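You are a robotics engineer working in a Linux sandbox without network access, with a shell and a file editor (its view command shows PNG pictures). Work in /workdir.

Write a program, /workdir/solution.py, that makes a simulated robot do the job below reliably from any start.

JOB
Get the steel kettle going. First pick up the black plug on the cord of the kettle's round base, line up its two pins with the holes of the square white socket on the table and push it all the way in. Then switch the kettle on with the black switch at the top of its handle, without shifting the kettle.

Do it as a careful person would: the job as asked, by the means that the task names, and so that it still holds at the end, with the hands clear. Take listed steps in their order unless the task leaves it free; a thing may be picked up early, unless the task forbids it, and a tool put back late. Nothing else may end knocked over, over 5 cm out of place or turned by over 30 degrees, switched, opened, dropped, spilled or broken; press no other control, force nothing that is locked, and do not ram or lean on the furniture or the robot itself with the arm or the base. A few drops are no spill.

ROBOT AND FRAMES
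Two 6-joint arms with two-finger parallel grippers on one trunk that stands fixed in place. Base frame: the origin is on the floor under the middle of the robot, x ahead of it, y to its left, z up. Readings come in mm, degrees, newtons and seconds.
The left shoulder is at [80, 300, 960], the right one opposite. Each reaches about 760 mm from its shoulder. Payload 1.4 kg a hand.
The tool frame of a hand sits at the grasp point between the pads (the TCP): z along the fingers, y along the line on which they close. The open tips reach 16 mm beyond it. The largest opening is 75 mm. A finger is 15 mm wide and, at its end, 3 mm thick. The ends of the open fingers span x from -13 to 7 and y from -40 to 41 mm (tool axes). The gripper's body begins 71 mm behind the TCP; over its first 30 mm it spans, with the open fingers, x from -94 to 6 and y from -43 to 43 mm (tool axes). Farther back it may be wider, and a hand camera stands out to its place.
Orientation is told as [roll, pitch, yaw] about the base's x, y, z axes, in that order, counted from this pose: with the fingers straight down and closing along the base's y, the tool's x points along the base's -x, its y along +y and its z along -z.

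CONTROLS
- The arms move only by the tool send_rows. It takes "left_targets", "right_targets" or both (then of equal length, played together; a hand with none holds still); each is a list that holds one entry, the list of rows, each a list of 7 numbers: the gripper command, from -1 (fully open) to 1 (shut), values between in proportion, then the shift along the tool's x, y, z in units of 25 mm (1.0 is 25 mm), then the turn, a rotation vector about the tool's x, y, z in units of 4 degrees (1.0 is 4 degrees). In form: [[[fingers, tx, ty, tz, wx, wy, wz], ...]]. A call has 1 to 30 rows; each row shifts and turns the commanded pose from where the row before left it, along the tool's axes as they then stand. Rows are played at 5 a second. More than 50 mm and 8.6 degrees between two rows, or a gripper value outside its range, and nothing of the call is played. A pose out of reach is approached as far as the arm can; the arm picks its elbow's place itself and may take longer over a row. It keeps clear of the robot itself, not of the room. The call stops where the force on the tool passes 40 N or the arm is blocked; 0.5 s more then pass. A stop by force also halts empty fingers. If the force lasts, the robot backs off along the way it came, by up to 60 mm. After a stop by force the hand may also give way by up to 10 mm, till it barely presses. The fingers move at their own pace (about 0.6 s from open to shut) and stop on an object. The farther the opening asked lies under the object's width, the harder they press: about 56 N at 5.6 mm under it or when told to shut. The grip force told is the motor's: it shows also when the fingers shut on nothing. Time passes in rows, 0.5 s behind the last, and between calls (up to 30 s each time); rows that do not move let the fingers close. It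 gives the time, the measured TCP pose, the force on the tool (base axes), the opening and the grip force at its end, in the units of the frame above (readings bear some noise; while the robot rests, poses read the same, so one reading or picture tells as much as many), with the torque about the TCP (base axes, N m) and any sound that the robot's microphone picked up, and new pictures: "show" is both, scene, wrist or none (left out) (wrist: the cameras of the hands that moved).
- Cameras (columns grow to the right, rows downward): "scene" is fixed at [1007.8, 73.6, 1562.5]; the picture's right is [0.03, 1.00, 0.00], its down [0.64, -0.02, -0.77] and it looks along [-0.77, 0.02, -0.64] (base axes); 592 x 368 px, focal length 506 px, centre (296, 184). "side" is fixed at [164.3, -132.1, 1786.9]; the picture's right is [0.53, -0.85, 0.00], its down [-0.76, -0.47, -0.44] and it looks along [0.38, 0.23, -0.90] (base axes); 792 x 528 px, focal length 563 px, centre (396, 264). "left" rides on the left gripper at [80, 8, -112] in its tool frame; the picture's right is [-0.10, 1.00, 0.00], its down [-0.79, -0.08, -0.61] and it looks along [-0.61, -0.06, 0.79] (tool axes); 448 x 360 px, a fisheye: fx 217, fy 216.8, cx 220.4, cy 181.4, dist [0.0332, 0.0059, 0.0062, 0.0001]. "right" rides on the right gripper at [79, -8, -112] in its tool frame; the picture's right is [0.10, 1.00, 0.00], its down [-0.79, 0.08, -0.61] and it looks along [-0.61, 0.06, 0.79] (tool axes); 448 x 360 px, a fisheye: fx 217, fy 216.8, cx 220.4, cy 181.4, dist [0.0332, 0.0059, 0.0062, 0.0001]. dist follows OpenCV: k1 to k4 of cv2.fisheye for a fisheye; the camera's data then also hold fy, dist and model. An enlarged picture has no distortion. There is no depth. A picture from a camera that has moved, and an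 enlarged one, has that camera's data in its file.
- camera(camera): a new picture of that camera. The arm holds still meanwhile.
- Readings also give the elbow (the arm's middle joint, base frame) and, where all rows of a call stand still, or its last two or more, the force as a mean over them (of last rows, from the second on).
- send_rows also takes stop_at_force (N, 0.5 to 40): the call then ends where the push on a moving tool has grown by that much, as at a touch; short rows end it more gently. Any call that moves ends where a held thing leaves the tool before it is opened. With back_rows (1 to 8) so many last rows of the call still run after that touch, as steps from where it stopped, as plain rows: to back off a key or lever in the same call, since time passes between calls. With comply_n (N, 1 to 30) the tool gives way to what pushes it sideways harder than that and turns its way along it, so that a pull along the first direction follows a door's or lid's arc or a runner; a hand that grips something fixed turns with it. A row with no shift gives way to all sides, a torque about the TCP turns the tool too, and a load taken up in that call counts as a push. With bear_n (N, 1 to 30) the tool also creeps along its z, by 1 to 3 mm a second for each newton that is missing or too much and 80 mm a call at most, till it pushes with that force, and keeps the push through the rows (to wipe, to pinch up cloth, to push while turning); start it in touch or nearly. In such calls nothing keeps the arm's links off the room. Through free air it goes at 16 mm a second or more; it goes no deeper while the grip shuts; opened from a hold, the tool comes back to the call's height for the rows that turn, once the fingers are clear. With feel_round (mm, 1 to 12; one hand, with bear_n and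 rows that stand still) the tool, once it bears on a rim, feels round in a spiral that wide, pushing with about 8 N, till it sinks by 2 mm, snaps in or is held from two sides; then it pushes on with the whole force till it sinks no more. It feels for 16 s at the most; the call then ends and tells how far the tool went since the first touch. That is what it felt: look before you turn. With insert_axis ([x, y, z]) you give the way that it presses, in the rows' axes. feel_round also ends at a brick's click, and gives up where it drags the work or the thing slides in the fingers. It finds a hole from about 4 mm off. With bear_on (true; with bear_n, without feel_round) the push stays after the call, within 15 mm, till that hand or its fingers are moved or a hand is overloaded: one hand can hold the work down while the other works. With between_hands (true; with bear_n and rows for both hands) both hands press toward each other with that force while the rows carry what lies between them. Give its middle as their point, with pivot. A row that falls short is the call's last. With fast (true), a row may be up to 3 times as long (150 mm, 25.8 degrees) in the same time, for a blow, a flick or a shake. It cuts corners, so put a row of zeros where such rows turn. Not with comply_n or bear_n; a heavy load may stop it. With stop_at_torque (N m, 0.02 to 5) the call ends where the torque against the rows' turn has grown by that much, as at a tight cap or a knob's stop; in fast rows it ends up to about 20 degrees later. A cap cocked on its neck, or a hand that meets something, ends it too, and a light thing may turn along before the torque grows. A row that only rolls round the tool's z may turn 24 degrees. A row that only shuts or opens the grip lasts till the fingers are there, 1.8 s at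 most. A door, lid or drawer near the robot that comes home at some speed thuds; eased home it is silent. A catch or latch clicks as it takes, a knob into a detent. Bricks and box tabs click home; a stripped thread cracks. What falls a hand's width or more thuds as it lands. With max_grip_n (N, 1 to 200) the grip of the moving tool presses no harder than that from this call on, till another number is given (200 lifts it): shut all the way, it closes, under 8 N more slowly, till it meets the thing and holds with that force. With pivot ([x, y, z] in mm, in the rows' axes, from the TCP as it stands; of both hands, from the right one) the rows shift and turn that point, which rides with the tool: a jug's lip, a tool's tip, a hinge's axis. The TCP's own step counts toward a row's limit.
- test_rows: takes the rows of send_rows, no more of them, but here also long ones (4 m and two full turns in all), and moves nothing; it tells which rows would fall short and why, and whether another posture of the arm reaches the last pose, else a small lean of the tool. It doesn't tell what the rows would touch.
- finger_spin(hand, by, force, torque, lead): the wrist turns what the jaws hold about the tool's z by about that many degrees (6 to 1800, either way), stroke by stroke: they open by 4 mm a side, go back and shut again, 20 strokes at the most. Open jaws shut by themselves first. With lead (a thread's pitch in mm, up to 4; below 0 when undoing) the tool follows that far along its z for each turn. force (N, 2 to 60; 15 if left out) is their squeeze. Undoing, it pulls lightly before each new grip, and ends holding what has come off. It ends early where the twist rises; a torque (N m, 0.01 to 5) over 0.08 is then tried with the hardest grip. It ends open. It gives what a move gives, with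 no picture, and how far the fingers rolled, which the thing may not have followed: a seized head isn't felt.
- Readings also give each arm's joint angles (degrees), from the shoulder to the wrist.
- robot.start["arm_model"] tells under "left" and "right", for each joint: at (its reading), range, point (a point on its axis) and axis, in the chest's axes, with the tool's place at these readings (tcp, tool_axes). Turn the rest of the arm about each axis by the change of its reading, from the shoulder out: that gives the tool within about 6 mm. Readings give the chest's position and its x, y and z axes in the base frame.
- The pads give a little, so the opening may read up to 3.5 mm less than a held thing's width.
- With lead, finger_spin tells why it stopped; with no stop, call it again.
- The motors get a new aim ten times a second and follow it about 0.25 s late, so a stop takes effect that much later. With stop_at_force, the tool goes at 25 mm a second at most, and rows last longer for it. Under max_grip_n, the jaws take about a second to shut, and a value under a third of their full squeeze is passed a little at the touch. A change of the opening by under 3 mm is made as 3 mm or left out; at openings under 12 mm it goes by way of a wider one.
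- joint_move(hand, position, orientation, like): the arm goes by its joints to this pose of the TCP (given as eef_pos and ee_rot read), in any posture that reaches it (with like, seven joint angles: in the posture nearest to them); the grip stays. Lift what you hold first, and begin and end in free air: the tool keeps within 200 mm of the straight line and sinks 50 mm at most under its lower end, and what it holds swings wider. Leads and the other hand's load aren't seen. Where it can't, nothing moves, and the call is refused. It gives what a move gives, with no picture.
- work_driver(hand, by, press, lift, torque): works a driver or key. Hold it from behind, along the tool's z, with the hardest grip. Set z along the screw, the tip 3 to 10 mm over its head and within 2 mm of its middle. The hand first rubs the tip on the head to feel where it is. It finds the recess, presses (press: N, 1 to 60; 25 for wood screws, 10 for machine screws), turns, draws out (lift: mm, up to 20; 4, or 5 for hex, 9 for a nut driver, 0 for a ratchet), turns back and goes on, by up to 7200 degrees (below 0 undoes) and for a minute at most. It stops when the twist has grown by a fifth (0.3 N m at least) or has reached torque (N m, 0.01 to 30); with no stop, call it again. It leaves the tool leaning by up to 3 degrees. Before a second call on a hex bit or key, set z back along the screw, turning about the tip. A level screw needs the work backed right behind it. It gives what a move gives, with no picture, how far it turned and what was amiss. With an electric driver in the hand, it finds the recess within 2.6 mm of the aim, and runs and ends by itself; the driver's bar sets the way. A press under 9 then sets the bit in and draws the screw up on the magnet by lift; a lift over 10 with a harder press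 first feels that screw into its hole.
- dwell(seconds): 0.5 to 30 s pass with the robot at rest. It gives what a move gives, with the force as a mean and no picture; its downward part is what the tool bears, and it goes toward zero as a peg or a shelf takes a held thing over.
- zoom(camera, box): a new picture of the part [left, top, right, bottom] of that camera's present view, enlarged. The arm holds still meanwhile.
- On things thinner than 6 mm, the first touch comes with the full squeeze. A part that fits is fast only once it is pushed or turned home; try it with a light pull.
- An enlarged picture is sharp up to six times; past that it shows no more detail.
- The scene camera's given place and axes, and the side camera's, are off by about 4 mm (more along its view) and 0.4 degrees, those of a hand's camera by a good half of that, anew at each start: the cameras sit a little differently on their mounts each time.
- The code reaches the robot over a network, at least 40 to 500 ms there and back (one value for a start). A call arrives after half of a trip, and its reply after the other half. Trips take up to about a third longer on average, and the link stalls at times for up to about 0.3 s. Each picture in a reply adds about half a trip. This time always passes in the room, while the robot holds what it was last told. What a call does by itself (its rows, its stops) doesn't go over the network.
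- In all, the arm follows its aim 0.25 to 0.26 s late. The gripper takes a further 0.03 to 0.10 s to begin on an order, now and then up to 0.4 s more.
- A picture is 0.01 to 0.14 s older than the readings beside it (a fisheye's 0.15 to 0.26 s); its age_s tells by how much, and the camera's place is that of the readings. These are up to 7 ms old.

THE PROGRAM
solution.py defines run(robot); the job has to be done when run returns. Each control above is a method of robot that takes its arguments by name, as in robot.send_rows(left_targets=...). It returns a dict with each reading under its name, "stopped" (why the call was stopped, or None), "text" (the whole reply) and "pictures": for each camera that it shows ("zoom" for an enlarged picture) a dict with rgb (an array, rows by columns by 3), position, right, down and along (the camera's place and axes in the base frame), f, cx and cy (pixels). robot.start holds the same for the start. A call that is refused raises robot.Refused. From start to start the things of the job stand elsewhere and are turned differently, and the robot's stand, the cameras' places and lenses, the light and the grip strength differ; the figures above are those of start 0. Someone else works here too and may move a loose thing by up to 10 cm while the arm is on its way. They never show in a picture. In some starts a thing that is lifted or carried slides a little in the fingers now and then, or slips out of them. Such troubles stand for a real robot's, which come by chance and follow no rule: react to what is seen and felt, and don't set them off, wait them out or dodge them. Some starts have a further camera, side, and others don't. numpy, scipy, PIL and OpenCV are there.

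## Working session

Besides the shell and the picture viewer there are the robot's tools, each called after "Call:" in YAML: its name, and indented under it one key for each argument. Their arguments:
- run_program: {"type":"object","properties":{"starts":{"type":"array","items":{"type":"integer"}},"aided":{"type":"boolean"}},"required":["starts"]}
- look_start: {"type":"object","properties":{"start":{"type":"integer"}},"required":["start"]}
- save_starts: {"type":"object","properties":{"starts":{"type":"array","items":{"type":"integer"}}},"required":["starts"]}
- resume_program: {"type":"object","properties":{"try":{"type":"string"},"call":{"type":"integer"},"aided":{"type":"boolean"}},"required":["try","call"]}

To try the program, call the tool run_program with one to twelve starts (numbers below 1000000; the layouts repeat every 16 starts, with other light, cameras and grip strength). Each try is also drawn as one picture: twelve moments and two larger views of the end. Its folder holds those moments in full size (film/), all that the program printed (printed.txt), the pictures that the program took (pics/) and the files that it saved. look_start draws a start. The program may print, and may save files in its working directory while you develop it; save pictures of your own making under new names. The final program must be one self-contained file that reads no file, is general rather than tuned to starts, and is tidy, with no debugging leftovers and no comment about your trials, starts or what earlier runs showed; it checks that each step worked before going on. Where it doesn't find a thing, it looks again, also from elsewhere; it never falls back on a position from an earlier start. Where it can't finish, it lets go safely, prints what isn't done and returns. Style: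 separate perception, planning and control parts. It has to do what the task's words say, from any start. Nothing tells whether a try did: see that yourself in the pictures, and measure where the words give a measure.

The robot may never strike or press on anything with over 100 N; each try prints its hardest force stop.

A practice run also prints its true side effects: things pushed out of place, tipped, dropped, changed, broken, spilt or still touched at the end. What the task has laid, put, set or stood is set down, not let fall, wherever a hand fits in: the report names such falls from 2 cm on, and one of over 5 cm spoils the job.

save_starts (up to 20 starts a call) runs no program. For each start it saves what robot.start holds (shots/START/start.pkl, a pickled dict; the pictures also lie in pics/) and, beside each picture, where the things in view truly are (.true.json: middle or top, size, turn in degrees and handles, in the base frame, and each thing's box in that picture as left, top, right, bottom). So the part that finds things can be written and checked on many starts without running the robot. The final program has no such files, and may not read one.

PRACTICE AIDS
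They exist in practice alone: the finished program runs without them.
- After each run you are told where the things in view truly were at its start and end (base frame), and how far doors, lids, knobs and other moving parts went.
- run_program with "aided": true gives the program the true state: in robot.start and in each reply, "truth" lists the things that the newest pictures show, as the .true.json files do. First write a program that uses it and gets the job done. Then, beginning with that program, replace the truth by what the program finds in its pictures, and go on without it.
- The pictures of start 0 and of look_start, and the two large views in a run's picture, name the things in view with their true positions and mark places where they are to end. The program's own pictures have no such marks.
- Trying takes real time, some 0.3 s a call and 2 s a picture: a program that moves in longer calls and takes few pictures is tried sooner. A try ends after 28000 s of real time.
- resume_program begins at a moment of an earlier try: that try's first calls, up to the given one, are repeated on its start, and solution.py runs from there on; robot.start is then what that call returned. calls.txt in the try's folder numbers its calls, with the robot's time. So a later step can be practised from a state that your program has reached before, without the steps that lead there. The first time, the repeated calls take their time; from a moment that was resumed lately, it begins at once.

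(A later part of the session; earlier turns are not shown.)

```bash
cd /workdir/dev && cat src/60_control.py src/70_scout.py
```

```text
# ======================================================================================
# Control
# ======================================================================================

JOINT_FRICTION = np.array([0.1, 0.6, 0.2, 0.2, 0.3, 0.22])  # how far a moving joint trails its aim
JOINT_STIFFNESS = np.array([80.0, 80, 80, 10, 10, 10])  # N m per radian
MOST_SAG = np.array([3.0, 3, 3, 8, 8, 3])  # an aim makes up for no more than this
ROW_UNITS = np.array([25.0, 25, 25, 4, 4, 4])


class Failure(Exception):
    """A step of the job could not be done."""


@contextlib.contextmanager
def attempt(step):
    """Report a failure of a step and go on."""
    try:
        yield
    except Failure as failure:
        print(f"{step} broke off: {failure}.")


def persist(step, *arguments):
    """Do a step, and once more if it fails."""
    with attempt("A first try"):
        return step(*arguments)
    return step(*arguments)


class Arm:
    """One arm. Its joints hang on springs: aim is the posture, as read, that the motors are told to hold."""

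    def __init__(self, robot, side):
        self.robot, self.side = robot, side
        self.kinematics = Kinematics(robot.start, side)
        self.sounds = ""  # all that the microphone has picked up
        self.read(robot.start)
        self.aim = self.joints.copy()
        self.sag = np.zeros(6)  # how far steady loads keep the joints from their aims
        self.way = np.zeros(6)  # the way each joint last moved, from -1 to 1
        self.grip = -1.0
        self.lens = View(robot.start["pictures"][side])
        self.read_mount = inverse(self.kinematics.tool(self.joints)) @ self.lens.pose
        self.calibration = Calibration(self.kinematics, self.read_mount)

    def call(self, control, **arguments):
        try:
            reply = getattr(self.robot, control)(**arguments)
        except self.robot.Refused as refusal:
            raise Failure(f"{control} was refused: {refusal}") from None
        self.sounds += str(reply.get("heard") or "")
        return reply

    def read(self, reply):
        R = Rotation.from_euler("xyz", reply[self.side + "_ee_rot"], degrees=True).as_matrix()
        solved = self.kinematics.joints(pose(R @ FINGERS_DOWN, reply[self.side + "_eef_pos"]), -np.inf)
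        coarse = np.delete(reply[self.side + "_joint angles"], 2)
        self.joints = coarse if solved is None or np.abs(solved - coarse).max() > 1 else solved
        self.opening = reply[self.side + "_opening"]
        self.force = np.array(reply[self.side + "_force"])  # DEV

    @property
    def posture(self):
        """The true joint angles, as far as they are known."""
        return self.calibration.true_joints(self.joints)

    @property
    def tool(self):
        return self.kinematics.tool(self.posture)

    @property
    def shut(self):
        return self.grip == 1

    # ---- Moving

    def play(self, aims):
        """Send a row for each aim, and more where a step is long. A stop by the robot is a Failure."""
        chain = [self.aim]
        for aim in np.clip(aims, self.kinematics.limits[:, 0] + 1, self.kinematics.limits[:, 1] - 1):
            step = motion_vector(inverse(self.kinematics.tool(chain[-1])) @ self.kinematics.tool(aim))
            count = int(max(np.linalg.norm(step[:3]) / 35, np.linalg.norm(step[3:]) / 6.5)) + 1
            chain += list(np.linspace(chain[-1], aim, count + 1)[1:])
        for first in range(0, len(chain) - 1, 30):
            part = np.array(chain[first:first + 31])
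            tools = self.kinematics.tool(part)
            rows = [[self.grip, *(motion_vector(inverse(a) @ b) / ROW_UNITS).tolist()] for a, b in zip(tools, tools[1:])]
            reply = self.call("send_rows", **{self.side + "_targets": [rows]})
            self.read(reply)
            self.aim = part[-1]
            if reply["stopped"] or "out of reach" in reply["text"]:
                self.aim, self.sag, self.way = self.joints.copy(), np.zeros(6), np.zeros(6)
                raise Failure(reply["stopped"] or "a pose was out of reach")

    def follow(self, postures, speed=120, learn=1.0):
        """Go through true postures at about speed mm/s, aiming past them by the sag and the friction.

        learn is the share of the remaining miss that is then put down to sag.
        """
        corners = self.calibration.read_joints(np.array([self.posture, *postures]))
        dense = np.concatenate([np.linspace(a, b, 25) for a, b in zip(corners, corners[1:])])
        tools = self.kinematics.tool(dense)
        turns = Rotation.from_matrix(tools[:, :3, :3])
        steps = np.maximum(np.linalg.norm(np.diff(tools[:, :3, 3], axis=0), axis=1),
                           5 * np.degrees((turns[:-1].inv() * turns[1:]).magnitude()))
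        run = np.r_[0, np.cumsum(steps + 1e-9)]
        count = int(np.ceil(run[-1] / (speed / 5))) + 2
        pace = np.minimum(1, np.minimum(np.arange(count) + 1, count - np.arange(count)) / 3)
        marks = np.r_[0, np.cumsum(pace)] / pace.sum() * run[-1]
        rows = np.array([np.interp(marks, run, joint) for joint in dense.T]).T
        aims = []
        for before, joints in zip(rows, rows[1:]):
            self.way = np.clip(self.way + (joints - before) / 0.12, -1, 1)
            aims.append(joints + self.sag + self.way * JOINT_FRICTION)
        self.play(aims)
        self.sag = np.clip(self.sag + learn * (rows[-1] - self.joints), -MOST_SAG, MOST_SAG)

    def move(self, T, speed=50, learn=1.0):
        """Go straight to a tool pose."""
        postures = straight(self.kinematics, self.tool, T)
        if postures is None:
            raise Failure("a straight move is out of reach")
        self.follow(postures, speed, learn)

    def settle(self, T, tolerance=1.0, tries=5):
        """Close in on a nearby tool pose; returns the distance that is left."""
        for _ in range(tries):
            off = motion_vector(inverse(self.tool) @ T)
            if np.linalg.norm(off[:3]) < tolerance and np.linalg.norm(off[3:]) < tolerance:
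                break
            self.move(T, 30, learn=0.5)
        return np.linalg.norm(T[:3, 3] - self.tool[:3, 3])

    def press(self, force, point, tools):
        """Push with a force at a point, by aiming past each of some tool poses in turn."""
        aims = []
        for posture in (self.kinematics.joints(T, -np.inf) for T in tools):
            if posture is not None:
                torques = self.kinematics.jacobian(posture, point)[:3].T @ force / 1000
                slack = self.calibration.read_joints(posture) + self.sag + self.way * JOINT_FRICTION
                aims.append(slack + np.degrees(torques / JOINT_STIFFNESS))
        if not aims:
            raise Failure("a push is out of reach")
        self.play([*np.linspace(self.aim, aims[0], 6)[1:], *aims[1:]])

    def relax(self):
        """Stop pushing. The arm springs back meanwhile, so this takes a few goes."""
        self.way = np.zeros(6)
        for _ in range(3):
            with attempt("Easing off"):
                self.press(np.zeros(3), self.tool[:3, 3], [self.tool])

    def set_opening(self, opening):
        self.grip = 1 - 2 * opening / WIDE_OPEN
        self.play([self.aim] * 3)

    # ---- Looking

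    def place(self, view):
        """Give a hand camera's view its calibrated pose."""
        solved = self.kinematics.joints(view.pose @ inverse(self.read_mount), -np.inf)
        view.joints = self.joints if solved is None else solved
        view.pose = self.calibration.camera(view.joints)
        return view

    def picture(self):
        return self.place(View(self.call("camera", camera=self.side)["pictures"][self.side]))

    def close_up(self, point, radius):
        """An enlarged view of a ball round a point."""
        camera = self.calibration.camera(self.joints)
        middle = np.clip(self.lens.project(point, camera), 0, self.lens.size)
        half = max(self.lens.focal[0] * np.arctan2(radius, np.linalg.norm(point - camera[:3, 3])), 12)
        box = [int(v) for v in np.r_[np.maximum(middle - half, 0), np.minimum(middle + half + 1, self.lens.size)]]
        return self.place(View(self.call("zoom", camera=self.side, box=box)["pictures"]["zoom"]))


# ======================================================================================
# The job
# ======================================================================================

LOOKOUT_HEIGHT = 1030.0  # of the TCP while the table is still unknown
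LOOKOUT_FLOOR = 965.0
WORK_HEIGHT = 760.0  # only a first guess; the holes' spacing gives the socket's real height
CORD_REACH = 520.0  # how far from the kettle the plug is looked for

# Stances of the camera: distance, swing, lean and sideways lean.
FAR_STANCES = [(440, 0, 30), (470, 0, 40), (450, 25, 30), (450, -25, 30), (460, 0, 30, 20), (460, 0, 30, -20)]
NEAR_STANCES = [(220, 0, 30), (220, 0, 45), (220, 40, 35), (220, -40, 35), (220, 0, 35, 25), (220, 0, 35, -25)]
KETTLE_STANCES = [(260, 0, 25), (260, -35, 28), (260, 35, 28), (300, 15, 40), (300, -15, 15)]
SEARCH_STANCES = [(330, 0, 10), (330, 0, 20), (330, 40, 15), (400, 0, 20), (400, 40, 20), (400, 0, 30)]


class Scout:
    """Carries the hand camera about to find and measure the socket, the kettle and the plug."""

    def __init__(self, arm, planner):
        self.arm, self.planner, self.things = arm, planner, planner.obstacles
        self.foot = arm.kinematics.points[0] * (1, 1, 0)

    def go(self, posture):
        """Move to a posture by a clear path; False if there is none."""
        path = None if posture is None else self.planner.path(self.arm.posture, posture, self.arm.opening)
        if path is not None:
            self.arm.follow(path[1:], 150)
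        elif posture is not None: print('no path', posture)  # DEV
        return path is not None

    def rise(self):
        """Lift the hand from its starting pose, leaning it as it nears the top of its reach."""
        start = self.arm.tool
        self.arm.move(shifted(start, 22 * UP), 40)
        self.arm.move(hand_pose(start[:3, 3] + 70 * UP, 0, 12), 60)
        self.arm.move(hand_pose(np.r_[start[:2, 3], LOOKOUT_HEIGHT - 10], 0, 25), 100)

    def back_off(self):
        """Draw the hand up from what it touched; at the edge of its reach, back along the fingers as well."""
        arm = self.arm
        arm.relax()
        for up, back in ((APPROACH, 0), (30, 20), (10, 35), (25, 0), (12, 0)):
            postures = straight(arm.kinematics, arm.tool, withdrawn(arm.tool, up) @ pose(position=-back * UP))
            if postures is not None:
                with attempt("Backing off"):
                    arm.follow(postures, 40)
                    return

    def lookout(self, yaw, reach=290, lean=30):
        """Go to a pose high over the table; False if there is no way."""
        T = hand_pose(self.foot + reach * direction(yaw) + LOOKOUT_HEIGHT * UP, yaw, lean)
        return self.go(self.arm.kinematics.joints(T, JOINT_MARGIN))

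    def panorama(self, height):
        """Wide views from high up, each with the places at a height that it shows within reach."""
        self.planner.floor = LOOKOUT_FLOOR
        around = level_grid(700, 8)
        places = self.foot + height * UP + around[(around[:, 0] > 90) & (np.linalg.norm(around, axis=1) < 700)]
        for (reach, lean), yaw in itertools.product(((290, 30), (350, 24), (250, 38)), (0, -35, -65, 35, 70)):
            if self.lookout(yaw, reach, lean):
                view = self.arm.picture()
                yield view, places[view.shows(view.project(places), 8)]

    def close_ups(self, point, radius, stances):
        """Enlarged views of a point from those of the stances that the arm can take."""
        for stance in stances:
            if self.go(self.planner.viewpoint(self.arm.calibration.mount, point, *stance)):
                yield self.arm.close_up(point, radius)

    # ---- The socket

    def find_socket(self):
        TAG[0] = 'survey'  # DEV
        for wide, places in self.panorama(WORK_HEIGHT):
            for place in white_patches(wide, places):
                view = self.arm.close_up(place, 100)
                socket = measure_socket(view, pose(position=place), yaw_known=False)
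                if socket is not None:
                    self.arm.calibration.add(view, socket)
                    return
        raise Failure("the socket was not found")

    def calibrate(self, stances):
        TAG[0] = 'calib'  # DEV
        calibration = self.arm.calibration
        for view in self.close_ups(calibration.socket[:3, 3] - 10 * UP, 90, stances):
            socket = measure_socket(view, calibration.socket)
            if socket is not None:
                calibration.add(view, socket)
        self.things.socket = calibration.socket
        print('calibrated', len(calibration.sightings), self.arm.kinematics.offsets, calibration.socket[:3, 3]); EXTRA.update(offsets=self.arm.kinematics.offsets, mount=calibration.mount, S=calibration.socket)  # DEV

    # ---- The kettle

    def find_kettle(self):
        """Measure the kettle where it was last seen, or else search the table for it."""
        TAG[0] = 'kettle'  # DEV
        table = self.things.table
        last = [] if self.things.kettle is None else [np.r_[self.things.kettle[:2, 3], table]]
        spotted = (places[lid_scores(view, places).argmax()] for view, places in self.panorama(table))
        for place in itertools.chain(last, spotted):
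            kettle = self.measure_kettle(place)
            if kettle is not None:
                self.things.kettle, self.planner.floor = kettle, table + 75
                return
        raise Failure("the kettle was not found")

    def measure_kettle(self, place):
        """The pose of the kettle near a place, from its lid and the sign on its switch; None if it isn't there."""
        around = level_grid(114, 1)
        around = around[np.abs(np.linalg.norm(around, axis=1) - SWITCH_MARK[0]) < 14] + SWITCH_MARK[2] * UP
        places, lids, sightings = place + level_grid(40, 2), [], []
        for view in self.close_ups(place + KETTLE_HEIGHT * UP, 140, KETTLE_STANCES):
            scores = lid_scores(view, places)
            lid = places[scores.argmax()]
            pixel = find_mark(view, lid + around) if scores.max() > 0.12 else None
            print('   lid', round(scores.max(), 2), lid, pixel)  # DEV
            if pixel is not None:
                lids.append(lid)
                sightings.append((view, pixel))
            for three in itertools.combinations(sightings, 3):
                mark, miss = triangulate(three)
                print('   mark', mark, miss)  # DEV
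                if miss < 4:
                    rotation = turn(heading(mark - np.median(lids, axis=0)) * UP)
                    return pose(rotation, mark - rotation @ SWITCH_MARK)
        return None

    # ---- The plug

    def find_plug(self, first):
        """Search for the plug, beginning at a likely place, and measure its pose."""
        TAG[0] = 'plug'  # DEV
        for place in self.spot_plug(first):
            plug = self.measure_plug(place)
            if plug is not None:
                return plug
        raise Failure("the plug was not found")

    def spot_plug(self, first):
        """Places that look like the plug, tile by tile: on the table within the cord's reach, and on the socket."""
        socket, kettle = self.things.socket[:3, 3], self.things.kettle[:3, 3]
        first = np.r_[first[:2], self.things.table + STANDING]
        tiles = [tile for tile in first + level_grid(700, 140) if np.linalg.norm(tile - kettle) < CORD_REACH]
        tiles.sort(key=lambda tile: np.linalg.norm(tile - first) + 0.2 * np.linalg.norm(tile - socket))
        tiles.insert(2, socket + STANDING * UP)
        for tile in tiles:
            TAG[0] = 'tile'  # DEV
            for view in itertools.islice(self.close_ups(tile, 125, SEARCH_STANCES), 1):
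                poses, scores = spot_plugs(view, tile + level_grid(100, 50), 24, UPRIGHT)
                print('   tile', tile, 'T')  # DEV
                TAG[0] = 'plug'  # DEV
                yield from poses[best_apart(poses[:, :3, 3], scores, 30, 4 if tile is tiles[0] else 2), :3, 3]

    def measure_plug(self, place):
        """The pose of the plug near a place, once two views agree on it; None if none do."""
        found, scores = [], []
        for swing in (0, 45, -45, 85, -85, 20):
            stances = [(220, swing, 15), (240, swing, 25), (300, swing, 15), (380, swing, 20)]
            for view in itertools.islice(self.close_ups(place, 60, stances), 1):
                plug, score = recognise_plug(view, place)
                show('plug', view, plug, score)  # DEV
                scores.append(score)
                if score > GOOD_FIT:
                    for other, its_score in found:
                        apart = motion_vector(inverse(other) @ plug)
                        if max(score, its_score) > SURE_FIT and max(map(np.linalg.norm, np.split(apart, 2))) < 12:
                            return other @ motion(apart / 2)
                    found.append((plug, score))
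                if score == max(scores):
                    place = plug[:3, 3]
            if scores and not found and (len(scores) > 1 or scores[0] < 0.62):
                break
        return None
```

```bash
cd /workdir/dev && cat src/72_plugger.py
```

```text
LOOSE_SPREAD = pose_spread((3, 3, 3), (5, 3, 4))  # how far a loose plug may be from its last measure
SEATED = 2.0  # a plug that seems to stand less proud than this is right in
ENTERED = 3.5  # pins that seem to reach this far under the socket's face are in the holes

# Tilts and twists of up to a degree that swell and die away again.
WIGGLE = [np.sin(a / 4) * np.array([np.cos(a), np.sin(a), np.sin(1.5 * a)]) for a in np.linspace(0, 4 * np.pi, 21)]


class Plugger:
    """Picks the plug up and pushes it into the socket."""

    def __init__(self, arm, scout):
        self.arm, self.scout, self.things = arm, scout, scout.things
        self.grasps = GraspPlanner(scout.planner)
        self.seat = self.grasps.seat()
        self.hold = None  # the tool's pose in the plug's frame, while the plug is held
        self.home = None  # the pose that the plug was first found in, or last fell over into
        self.last = None  # where the plug last was
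        self.offset = None  # the plug's pose in the frame of its seat, when last seen at the socket
        self.drift = np.eye(4)  # how far off the socket last seemed: the arm bends under load
        self.trail = []  # the postures that the held plug has been carried through
        self.full_pushes = 0

    def plug_in(self):
        plug = persist(self.locate)
        for _ in range(12):
            with attempt("Plugging in"):
                self.advance(plug)
            persist(self.let_go)
            plug = persist(self.locate)
            if self.seated():
                return
        raise Failure("the plug did not go in")

    def locate(self):
        """The free plug's pose, in the socket or wherever else it is."""
        at_socket = self.last is not None and np.hypot(*(self.last - self.seat[:3, 3])[:2]) < 40
        plug = self.inspect() if at_socket else None
        if plug is None:
            self.offset = None
            likely = self.things.open_place() if self.home is None else (self.last + self.home[:3, 3]) / 2
            plug = self.scout.find_plug(likely)
            self.scout.find_kettle()
        if self.home is None or angle_between(plug[:3, 2], UP) > 30:
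            self.home = plug
        self.last = plug[:3, 3]
        return plug

    def advance(self, plug):
        """Take the plug and get as far with it as one grasp allows."""
        EXTRA.setdefault('plans', []).append((plug, self.things.socket, self.things.kettle))  # DEV
        grasp = self.grasps.choose(plug, self.home)
        if grasp is None:
            raise Failure("the plug lies where the hand can't take it")
        print('grasp yaw', round(wrap(heading(grasp.hold[:3, 1]) - 180)), 'lean', round(np.degrees(np.arcsin(-grasp.hold[2, 0]))), 'tilt', round(angle_between(plug[:3, 2], UP)), 'cord', round(heading(-plug[:3, 1])))  # DEV
        self.take(plug, grasp.hold)
        if grasp.rest is not None:
            self.set_down(grasp.rest)
            return
        if not self.entered():
            self.carry(self.seat)
            self.find_holes()
        self.push_home()

    # ---- Keeping track of the plug

    @property
    def held(self):
        return self.arm.tool @ inverse(self.hold)

    def gripping(self):
        return self.hold is not None and 20 < self.arm.opening < 60

    def pins(self):
        """Where the pins' ends were last seen, counted from the mouths of the holes."""
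        return apply(self.offset, PIN_TIPS.mean(0)) + PLUG_HALF[2] * UP

    def entered(self):
        return self.offset is not None and self.pins()[2] < -ENTERED and np.hypot(*self.pins()[:2]) < 5

    def seated(self):
        """Whether the plug looks right in, and has been heard to snap or won't go any further."""
        snapped = self.arm.sounds.rfind("snap") > self.arm.sounds.rfind("pop")
        return self.entered() and self.offset[2, 3] < SEATED and (snapped or self.full_pushes > 2)

    def refit(self, guess, spread, view=None):
        view = view or self.arm.close_up(guess[:3, 3], 50)
        plug, score = refit_plug(view, guess, spread)
        show('refit', view, plug, score, guess)  # DEV
        if score < GOOD_FIT:
            raise Failure("the plug isn't where it should be")
        return plug

    def check_hold(self, view=None):
        """Measure how the plug now sits between the pads, where it can slide and tip but hardly twist."""
        if not self.gripping():
            raise Failure("the fingers don't have the plug")
        twist = 0.6 if self.arm.opening < 42 else 3
        spread = pose_spread((1.5, 3, 3), (5, twist, twist), np.roll(self.hold[:3, :3], -1, axis=1))
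        self.hold = inverse(self.refit(self.held, spread, view)) @ self.arm.tool

    def sight(self):
        """Measure the held plug and the socket in one picture, so that the arm's errors cancel."""
        socket = self.drift @ self.things.socket
        view = self.arm.close_up(socket[:3, 3] + 10 * UP, 78)
        self.check_hold(view)
        covers = finger_shapes(self.arm.tool, self.arm.opening) + [apply(self.held, part) for part in PLUG_SHELL]
        socket = refit_socket(view, socket, covers)
        if socket is None:
            raise Failure("the socket isn't where it should be")
        self.drift = socket @ inverse(self.things.socket)
        self.offset = inverse(self.drift @ self.seat) @ self.held
        print('   sight', self.pins().round(1), turn_vector(self.offset[:3, :3]).round(1), 'F', self.arm.force.round())  # DEV

    def inspect(self):
        """The pose of the free plug if it stands in the socket's holes, else None."""
        TAG[0] = 'free'  # DEV
        covers = [apply(self.seat, np.r_[part, part + PIN_LENGTH * UP]) for part in PLUG_SHELL]
        for view in itertools.islice(self.scout.close_ups(self.seat[:3, 3], 85, NEAR_STANCES + FAR_STANCES), 3):
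            socket = refit_socket(view, self.things.socket, covers)
            if socket is not None:
                seat = socket @ inverse(self.things.socket) @ self.seat
                plug, score = fit_entered_plug(view, seat)
                self.offset = inverse(seat) @ plug
                show('refit', view, plug, score); print('inspect', round(score, 2), self.offset[:3, 3].round(1))  # DEV
                if score > GOOD_FIT and self.entered():
                    return self.seat @ self.offset
        return None

    # ---- Taking, carrying and letting go

    def take(self, plug, hold):
        """Come down over the plug, looking again on the way, and shut the fingers on it."""
        TAG[0] = 'take'  # DEV
        arm = self.arm
        arm.set_opening(opening_for(hold))
        if not self.scout.go(arm.kinematics.joints(withdrawn(plug @ hold))):
            raise Failure("there is no way to the plug")
        arm.settle(withdrawn(plug @ hold), 4)
        for distance in (24, 0):
            plug = self.refit(plug, LOOSE_SPREAD)
            arm.move(withdrawn(plug @ hold, distance), 40, learn=0.5)
        for _ in range(3):
            plug = self.refit(plug, LOOSE_SPREAD)
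            miss = apply(plug @ hold, PAD) - apply(arm.tool, PAD)
            if np.linalg.norm(miss) < 2:
                break
            arm.move(shifted(arm.tool, miss), 30, learn=0.5)
        arm.set_opening(0)
        taken = inverse(self.refit(plug, LOOSE_SPREAD)) @ arm.tool
        if abs(arm.opening - held_width(taken)) > 5:
            raise Failure("the fingers missed the plug")
        self.hold, self.drift, self.trail = taken, np.eye(4), []
        print('held', arm.opening, motion_vector(hold @ inverse(self.hold)).round(1))  # DEV

    def way_to(self, goal):
        """The postures that carry the held plug to above a goal, or None if there is no room."""
        postures, room = self.grasps.carry(self.held, self.hold, goal)
        return postures if min(room, self.grasps.room_at(goal, self.hold)) > -2 else None

    def carry(self, goal):
        TAG[0] = 'carry'  # DEV
        postures = self.way_to(goal)
        if postures is None:
            raise Failure("there is no room to carry the plug")
        self.trail += list(postures)
        self.arm.follow(postures, 60)
        self.check_hold()
        print('carried', round(heading(-goal[:3, 1])), 'lean', round(angle_between(self.hold[:3, 2], -UP)), 'pad', apply(self.hold, PAD).round(1), self.arm.opening)  # DEV

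    def set_down(self, rest):
        self.carry(rest)
        TAG[0] = 'down'  # DEV
        self.arm.move(shifted(rest, 15 * UP) @ self.hold, 40)
        self.arm.move(shifted(rest, -2 * UP) @ self.hold, 20, learn=0)
        self.release()

    def put_back(self):
        """Set the held plug down. While there is no room for that, it goes back the way it came."""
        rests = sorted(self.grasps.rests(self.home), key=lambda entry: entry[1] - self.grasps.worth(entry[0]))
        behind = np.argmin([Planner.effort(self.arm.posture, q) for q in self.trail] or [0])
        while True:
            rest = next((rest for rest, _ in rests if self.way_to(rest) is not None), None)
            if rest is not None:
                self.set_down(rest)
            if rest is not None or behind == 0:
                return
            behind = max(behind - 2, 0)
            self.arm.follow([self.trail[behind]], 40, learn=0.5)

    def release(self):
        """Open the fingers, first only a little, so that the cord can't fling the plug."""
        if self.hold is not None:
            self.last, self.hold = self.held[:3, 3], None
        width = self.arm.opening
        self.arm.relax()
        for opening in (width + 5, max(width + FINGER_PLAY, 60)):
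            self.arm.set_opening(min(opening, WIDE_OPEN))

    def let_go(self):
        """Free the hand and draw it back. A held plug is first set down, unless it stands in the socket."""
        if self.gripping() and not self.entered():
            with attempt("Setting the plug down"):
                self.put_back()
        if self.arm.shut:
            self.release()
        self.scout.back_off()

    # ---- Plugging in

    def find_holes(self):
        """Dab the pins on the socket, each time making up for the last miss, till they sink into the holes."""
        TAG[0] = 'peck'  # DEV
        arm, seat = self.arm, self.seat
        arm.move(shifted(seat, (PIN_LENGTH + 15) * UP) @ self.hold, 30)
        self.sight()
        touch = self.drift @ shifted(seat, PIN_LENGTH * UP) @ self.hold
        for _ in range(25):
            arm.move(shifted(touch, 7 * UP), 30, learn=0)
            arm.move(shifted(touch, -3 * UP), 20, learn=0)
            print('peck')  # DEV
            self.sight()
            if not self.entered() and self.pins()[2] < 0.5 and np.hypot(*self.pins()[:2]) < 2.2:
                arm.press(-5 * UP, self.held[:3, 3], [arm.tool])
                self.sight()
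            if self.entered():
                return
            miss = np.r_[0.7 * self.pins()[:2], max(self.pins()[2], 0)]
            touch = shifted(touch, -seat[:3, :3] @ miss)
            if np.linalg.norm(turn_vector(self.offset[:3, :3])) > 2.5:
                touch = self.righted(touch)
        raise Failure("the pins don't find the holes")

    def righted(self, tool, tilt=(0, 0, 0)):
        """A tool pose turned about where the pins meet the socket's face, so as to leave the plug only that tilt."""
        pivot = pose(position=-(self.offset[2, 3] + PLUG_HALF[2]) * UP)
        return tool @ inverse(self.hold) @ pivot @ pose(self.offset[:3, :3].T @ turn(tilt)) @ inverse(pivot) @ self.hold

    def push_home(self):
        """Push harder and harder till the plug snaps in, wiggling it so that the pins don't bind."""
        TAG[0] = 'push'  # DEV
        arm = self.arm
        for force in (6, 9, 12, 16, 20, 24, 28, 31, 33):
            tilts = WIGGLE if force > 12 else WIGGLE[-1:]
            arm.press(-force * UP, self.held[:3, 3], [self.righted(arm.tool, tilt) for tilt in tilts])
            print('push', force, arm.sounds)  # DEV
            self.sight()
            if self.seated():
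                return
        self.full_pushes += 1
```

```bash
cd /workdir/dev && cat src/74_switch.py; cat rec.py; cat sm.py
```

```text
class Switcher:
    """Presses the kettle's switch down with the shut fingers."""

    def __init__(self, arm, scout):
        self.arm, self.scout, self.things = arm, scout, scout.things

    def switch_on(self):
        for _ in range(4):
            self.arm.set_opening(WIDE_OPEN)
            persist(self.scout.find_kettle)
            with attempt("Pressing the switch"):
                self.press()
            self.scout.back_off()
            self.arm.set_opening(WIDE_OPEN)
            if self.lamp_lit():
                return
        raise Failure("the kettle's lamp does not light up")

    def lamp_lit(self):
        TAG[0] = 'lamp'  # DEV
        kettle = self.things.kettle
        views = self.scout.close_ups(apply(kettle, PILOT_LAMP), 70, KETTLE_STANCES[:3])
        return any(lamp_is_lit(view, kettle) for view in views)

    def approach(self):
        """Bring the shut fingers over the switch by sight, and return the tool pose that touches it."""
        TAG[0] = 'switch'  # DEV
        arm = self.arm
        touch = switch_touch(self.scout.planner)
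        if touch is None or not self.scout.go(arm.kinematics.joints(shifted(touch, 40 * UP))):
            raise Failure("there is no way to the switch")
        arm.set_opening(0)
        mark = apply(self.things.kettle, SWITCH_MARK)
        for height in (20, 12, 9):
            view = arm.close_up(mark, 50)
            pixel = find_mark(view, mark + level_grid(12, 0.5))
            if pixel is None:
                raise Failure("the switch isn't where it should be")
            ray = view.rays(pixel)
            shift = view.position + ray * (ray @ (mark - view.position)) - mark
            print('   mark shift', shift)  # DEV
            mark, touch = mark + shift, shifted(touch, shift)
            arm.settle(shifted(touch, height * UP), 2)
        return touch

    def miss(self, touch):
        return apply(self.arm.tool, SHUT_TIP) - apply(touch, SHUT_TIP)

    def land(self, touch):
        """Dab at the switch till the tips come down in the right place; returns the pose to aim at for that."""
        aimed = touch
        for _ in range(8):
            self.arm.move(shifted(aimed, -6 * UP), 15, learn=0)
            miss = self.miss(touch) * (1, 1, 0)
            print('land', self.miss(touch).round(1))  # DEV
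            if np.linalg.norm(miss) < 3:
                return aimed
            aimed = shifted(aimed, -0.7 * miss)
            self.arm.move(shifted(aimed, 10 * UP), 30, learn=0)
        raise Failure("the fingers don't come down on the switch")

    def press(self):
        """Press harder and harder till the lamp lights up or the switch has gone all the way."""
        arm, kettle = self.arm, self.things.kettle
        touch = self.approach()
        aimed = self.land(touch)
        way = -unit(UP + 0.15 * kettle[:3, 0])
        for force in (2, 3, 4, 5, 7, 9, 11, 14, 17, 20, 24, 28):
            arm.press(force * way, apply(arm.tool, SHUT_TIP), [shifted(aimed, min(self.miss(touch)[2], 0) * UP)])
            view, miss = arm.close_up(apply(touch, SHUT_TIP), 65), self.miss(touch)
            print('press', force, miss.round(1), arm.force, truth('kettle switch'))  # DEV
            if lamp_is_lit(view, kettle) or -miss[2] > SWITCH_TRAVEL + 4 + 0.5 * force:
                return
            if np.hypot(*miss[:2]) > 6 + 0.35 * force:
                raise Failure("the fingers slid off the switch")


def run(robot):
    arm = Arm(robot, "left")
    scout = Scout(arm, Planner(arm.kinematics, Obstacles(robot.start["right_eef_pos"])))
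    undone = "the plug is not in the socket and the kettle is not switched on"
    try:
        scout.rise()
        persist(scout.find_socket)
        persist(scout.calibrate, FAR_STANCES)
        persist(scout.find_kettle)
        persist(scout.calibrate, NEAR_STANCES)
        Plugger(arm, scout).plug_in()
        undone = "the plug is in, but the kettle is not switched on"
        Switcher(arm, scout).switch_on()
        print("The plug is in and the kettle's lamp is lit.")
    except Failure as failure:
        print(f"Not done: {undone} ({failure}).")
    with attempt("Moving the hand clear"):
        arm.set_opening(WIDE_OPEN)
        scout.lookout(-35)


# ---- dev recorder
import builtins, pickle, traceback, time as _time
np.set_printoptions(suppress=True,linewidth=200,precision=2)
_f=open('log.txt','w',buffering=1); REC=[]; TAG=['']
def print(*a,**k): builtins.print(f'[{len(REC)}]',*a,**k,file=_f)
def _pack(r):
    r=dict(r); r['pictures']={c:dict(p,rgb=cv2.imencode('.png',p['rgb'])[1]) for c,p in (r.get('pictures') or {}).items()}; return r
class Recorder:
    def __init__(s,robot): s._r=robot; s.start=robot.start; s.Refused=robot.Refused
    def __getattr__(s,name):
        def call(**kw):
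            who=[f.name for f in traceback.extract_stack()[-7:-1]]
            try: r=getattr(s._r,name)(**kw)
            except s.Refused as e:
                REC.append(dict(name=name,kw=kw,refused=str(e),who=who,tag=TAG[0])); print('REFUSED',name,e); raise
            REC.append(dict(name=name,kw=kw,r=_pack(r),who=who,tag=TAG[0]))
            extra=[l for l in r['text'].splitlines() if not l.startswith(('left_','right_','time_s','chest','taken')) and 'it has an f' not in l and 'joints allow' not in l]
            if r['stopped'] or extra: print('NOTE',r['stopped'],extra)
            return r
        return call
_run=run; EXTRA={}
def run(robot):
    t=_time.process_time()
    try: _run(Recorder(robot))
    except Exception: print(traceback.format_exc()); raise
    finally:
        print('cpu',_time.process_time()-t); pickle.dump(dict(start=_pack(robot.start),calls=REC,extra=EXTRA),open('rec.pkl','wb'))
def truth(name):
    for c in REC[::-1]:
        if c.get('r',{}).get('pictures'):
            for t in c['r'].get('truth') or []:
                if t['name']==name: return {k:t[k] for k in ('centre','yaw','tilt','now') if k in t}
            return ''
def show(tag,view,T,score,guess=None):
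    EXTRA.setdefault('fits',[]).append((len(REC)-1,TAG[0],inverse(view.pose)@T,score,view.pose))
    e=Rotation.from_matrix(T[:3,:3]).as_euler('xyz',degrees=True)
    print('  ',tag,round(score,2),T[:3,3],e,'' if guess is None else motion_vector(inverse(guess)@T).round(1),truth('kettle base plug') or '')
import sys,glob,re
# compact summary of logs
for d in sorted(glob.glob('/workdir/runs/'+sys.argv[1])):
    out=[]; L=open(d+'/log.txt').read().splitlines(); pecks=0; push=''; press=''; cands=[]
    for l in L:
        m=re.match(r'\[(\d+)\]\s*(.*)',l); n,t=m.groups() if m else ('',l); t=re.sub(r'\s+',' ',t).replace('[ ','[')
        if t.startswith('tile'): cands.append(t.split()[-1]); continue
        if t.startswith('plug '): cands.append('v'+t.split()[1]); continue
        if t.startswith('peck'): pecks+=1; continue
        if t.startswith('push'): push=t; continue
        if t.startswith('press'): press=' '.join(t.split()[:2]); continue
        if t.startswith('sight'): last=t; continue
        if t.startswith(('socket share','refit','lid','mark','NOTE None','NOTE stopped')): continue
        if t.startswith(('held','carried')): t=' '.join(t.split()[:2])
        if t.startswith('calibrated'): t=' '.join(t.split()[:2]).replace('ibrated','')
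        if cands: out.append('cand '+' '.join(cands[:14])+(f' ..{len(cands)}' if len(cands)>14 else '')); cands=[]
        if pecks: out.append(f'pecks {pecks}'); pecks=0
        if push: out.append(push+' '+last.split(' F')[0]); push=''
        if press: out.append(press); press=''
        t=t.replace('Plugging in broke off:','X').replace('grasp yaw','G').replace("The plug is in and the kettle's lamp is lit.",'DONE'); out.append((f'[{n}]' if t[:1].isupper() else '')+t[:110])
    print(d.split('/')[-1],'|',' | '.join(out))
```

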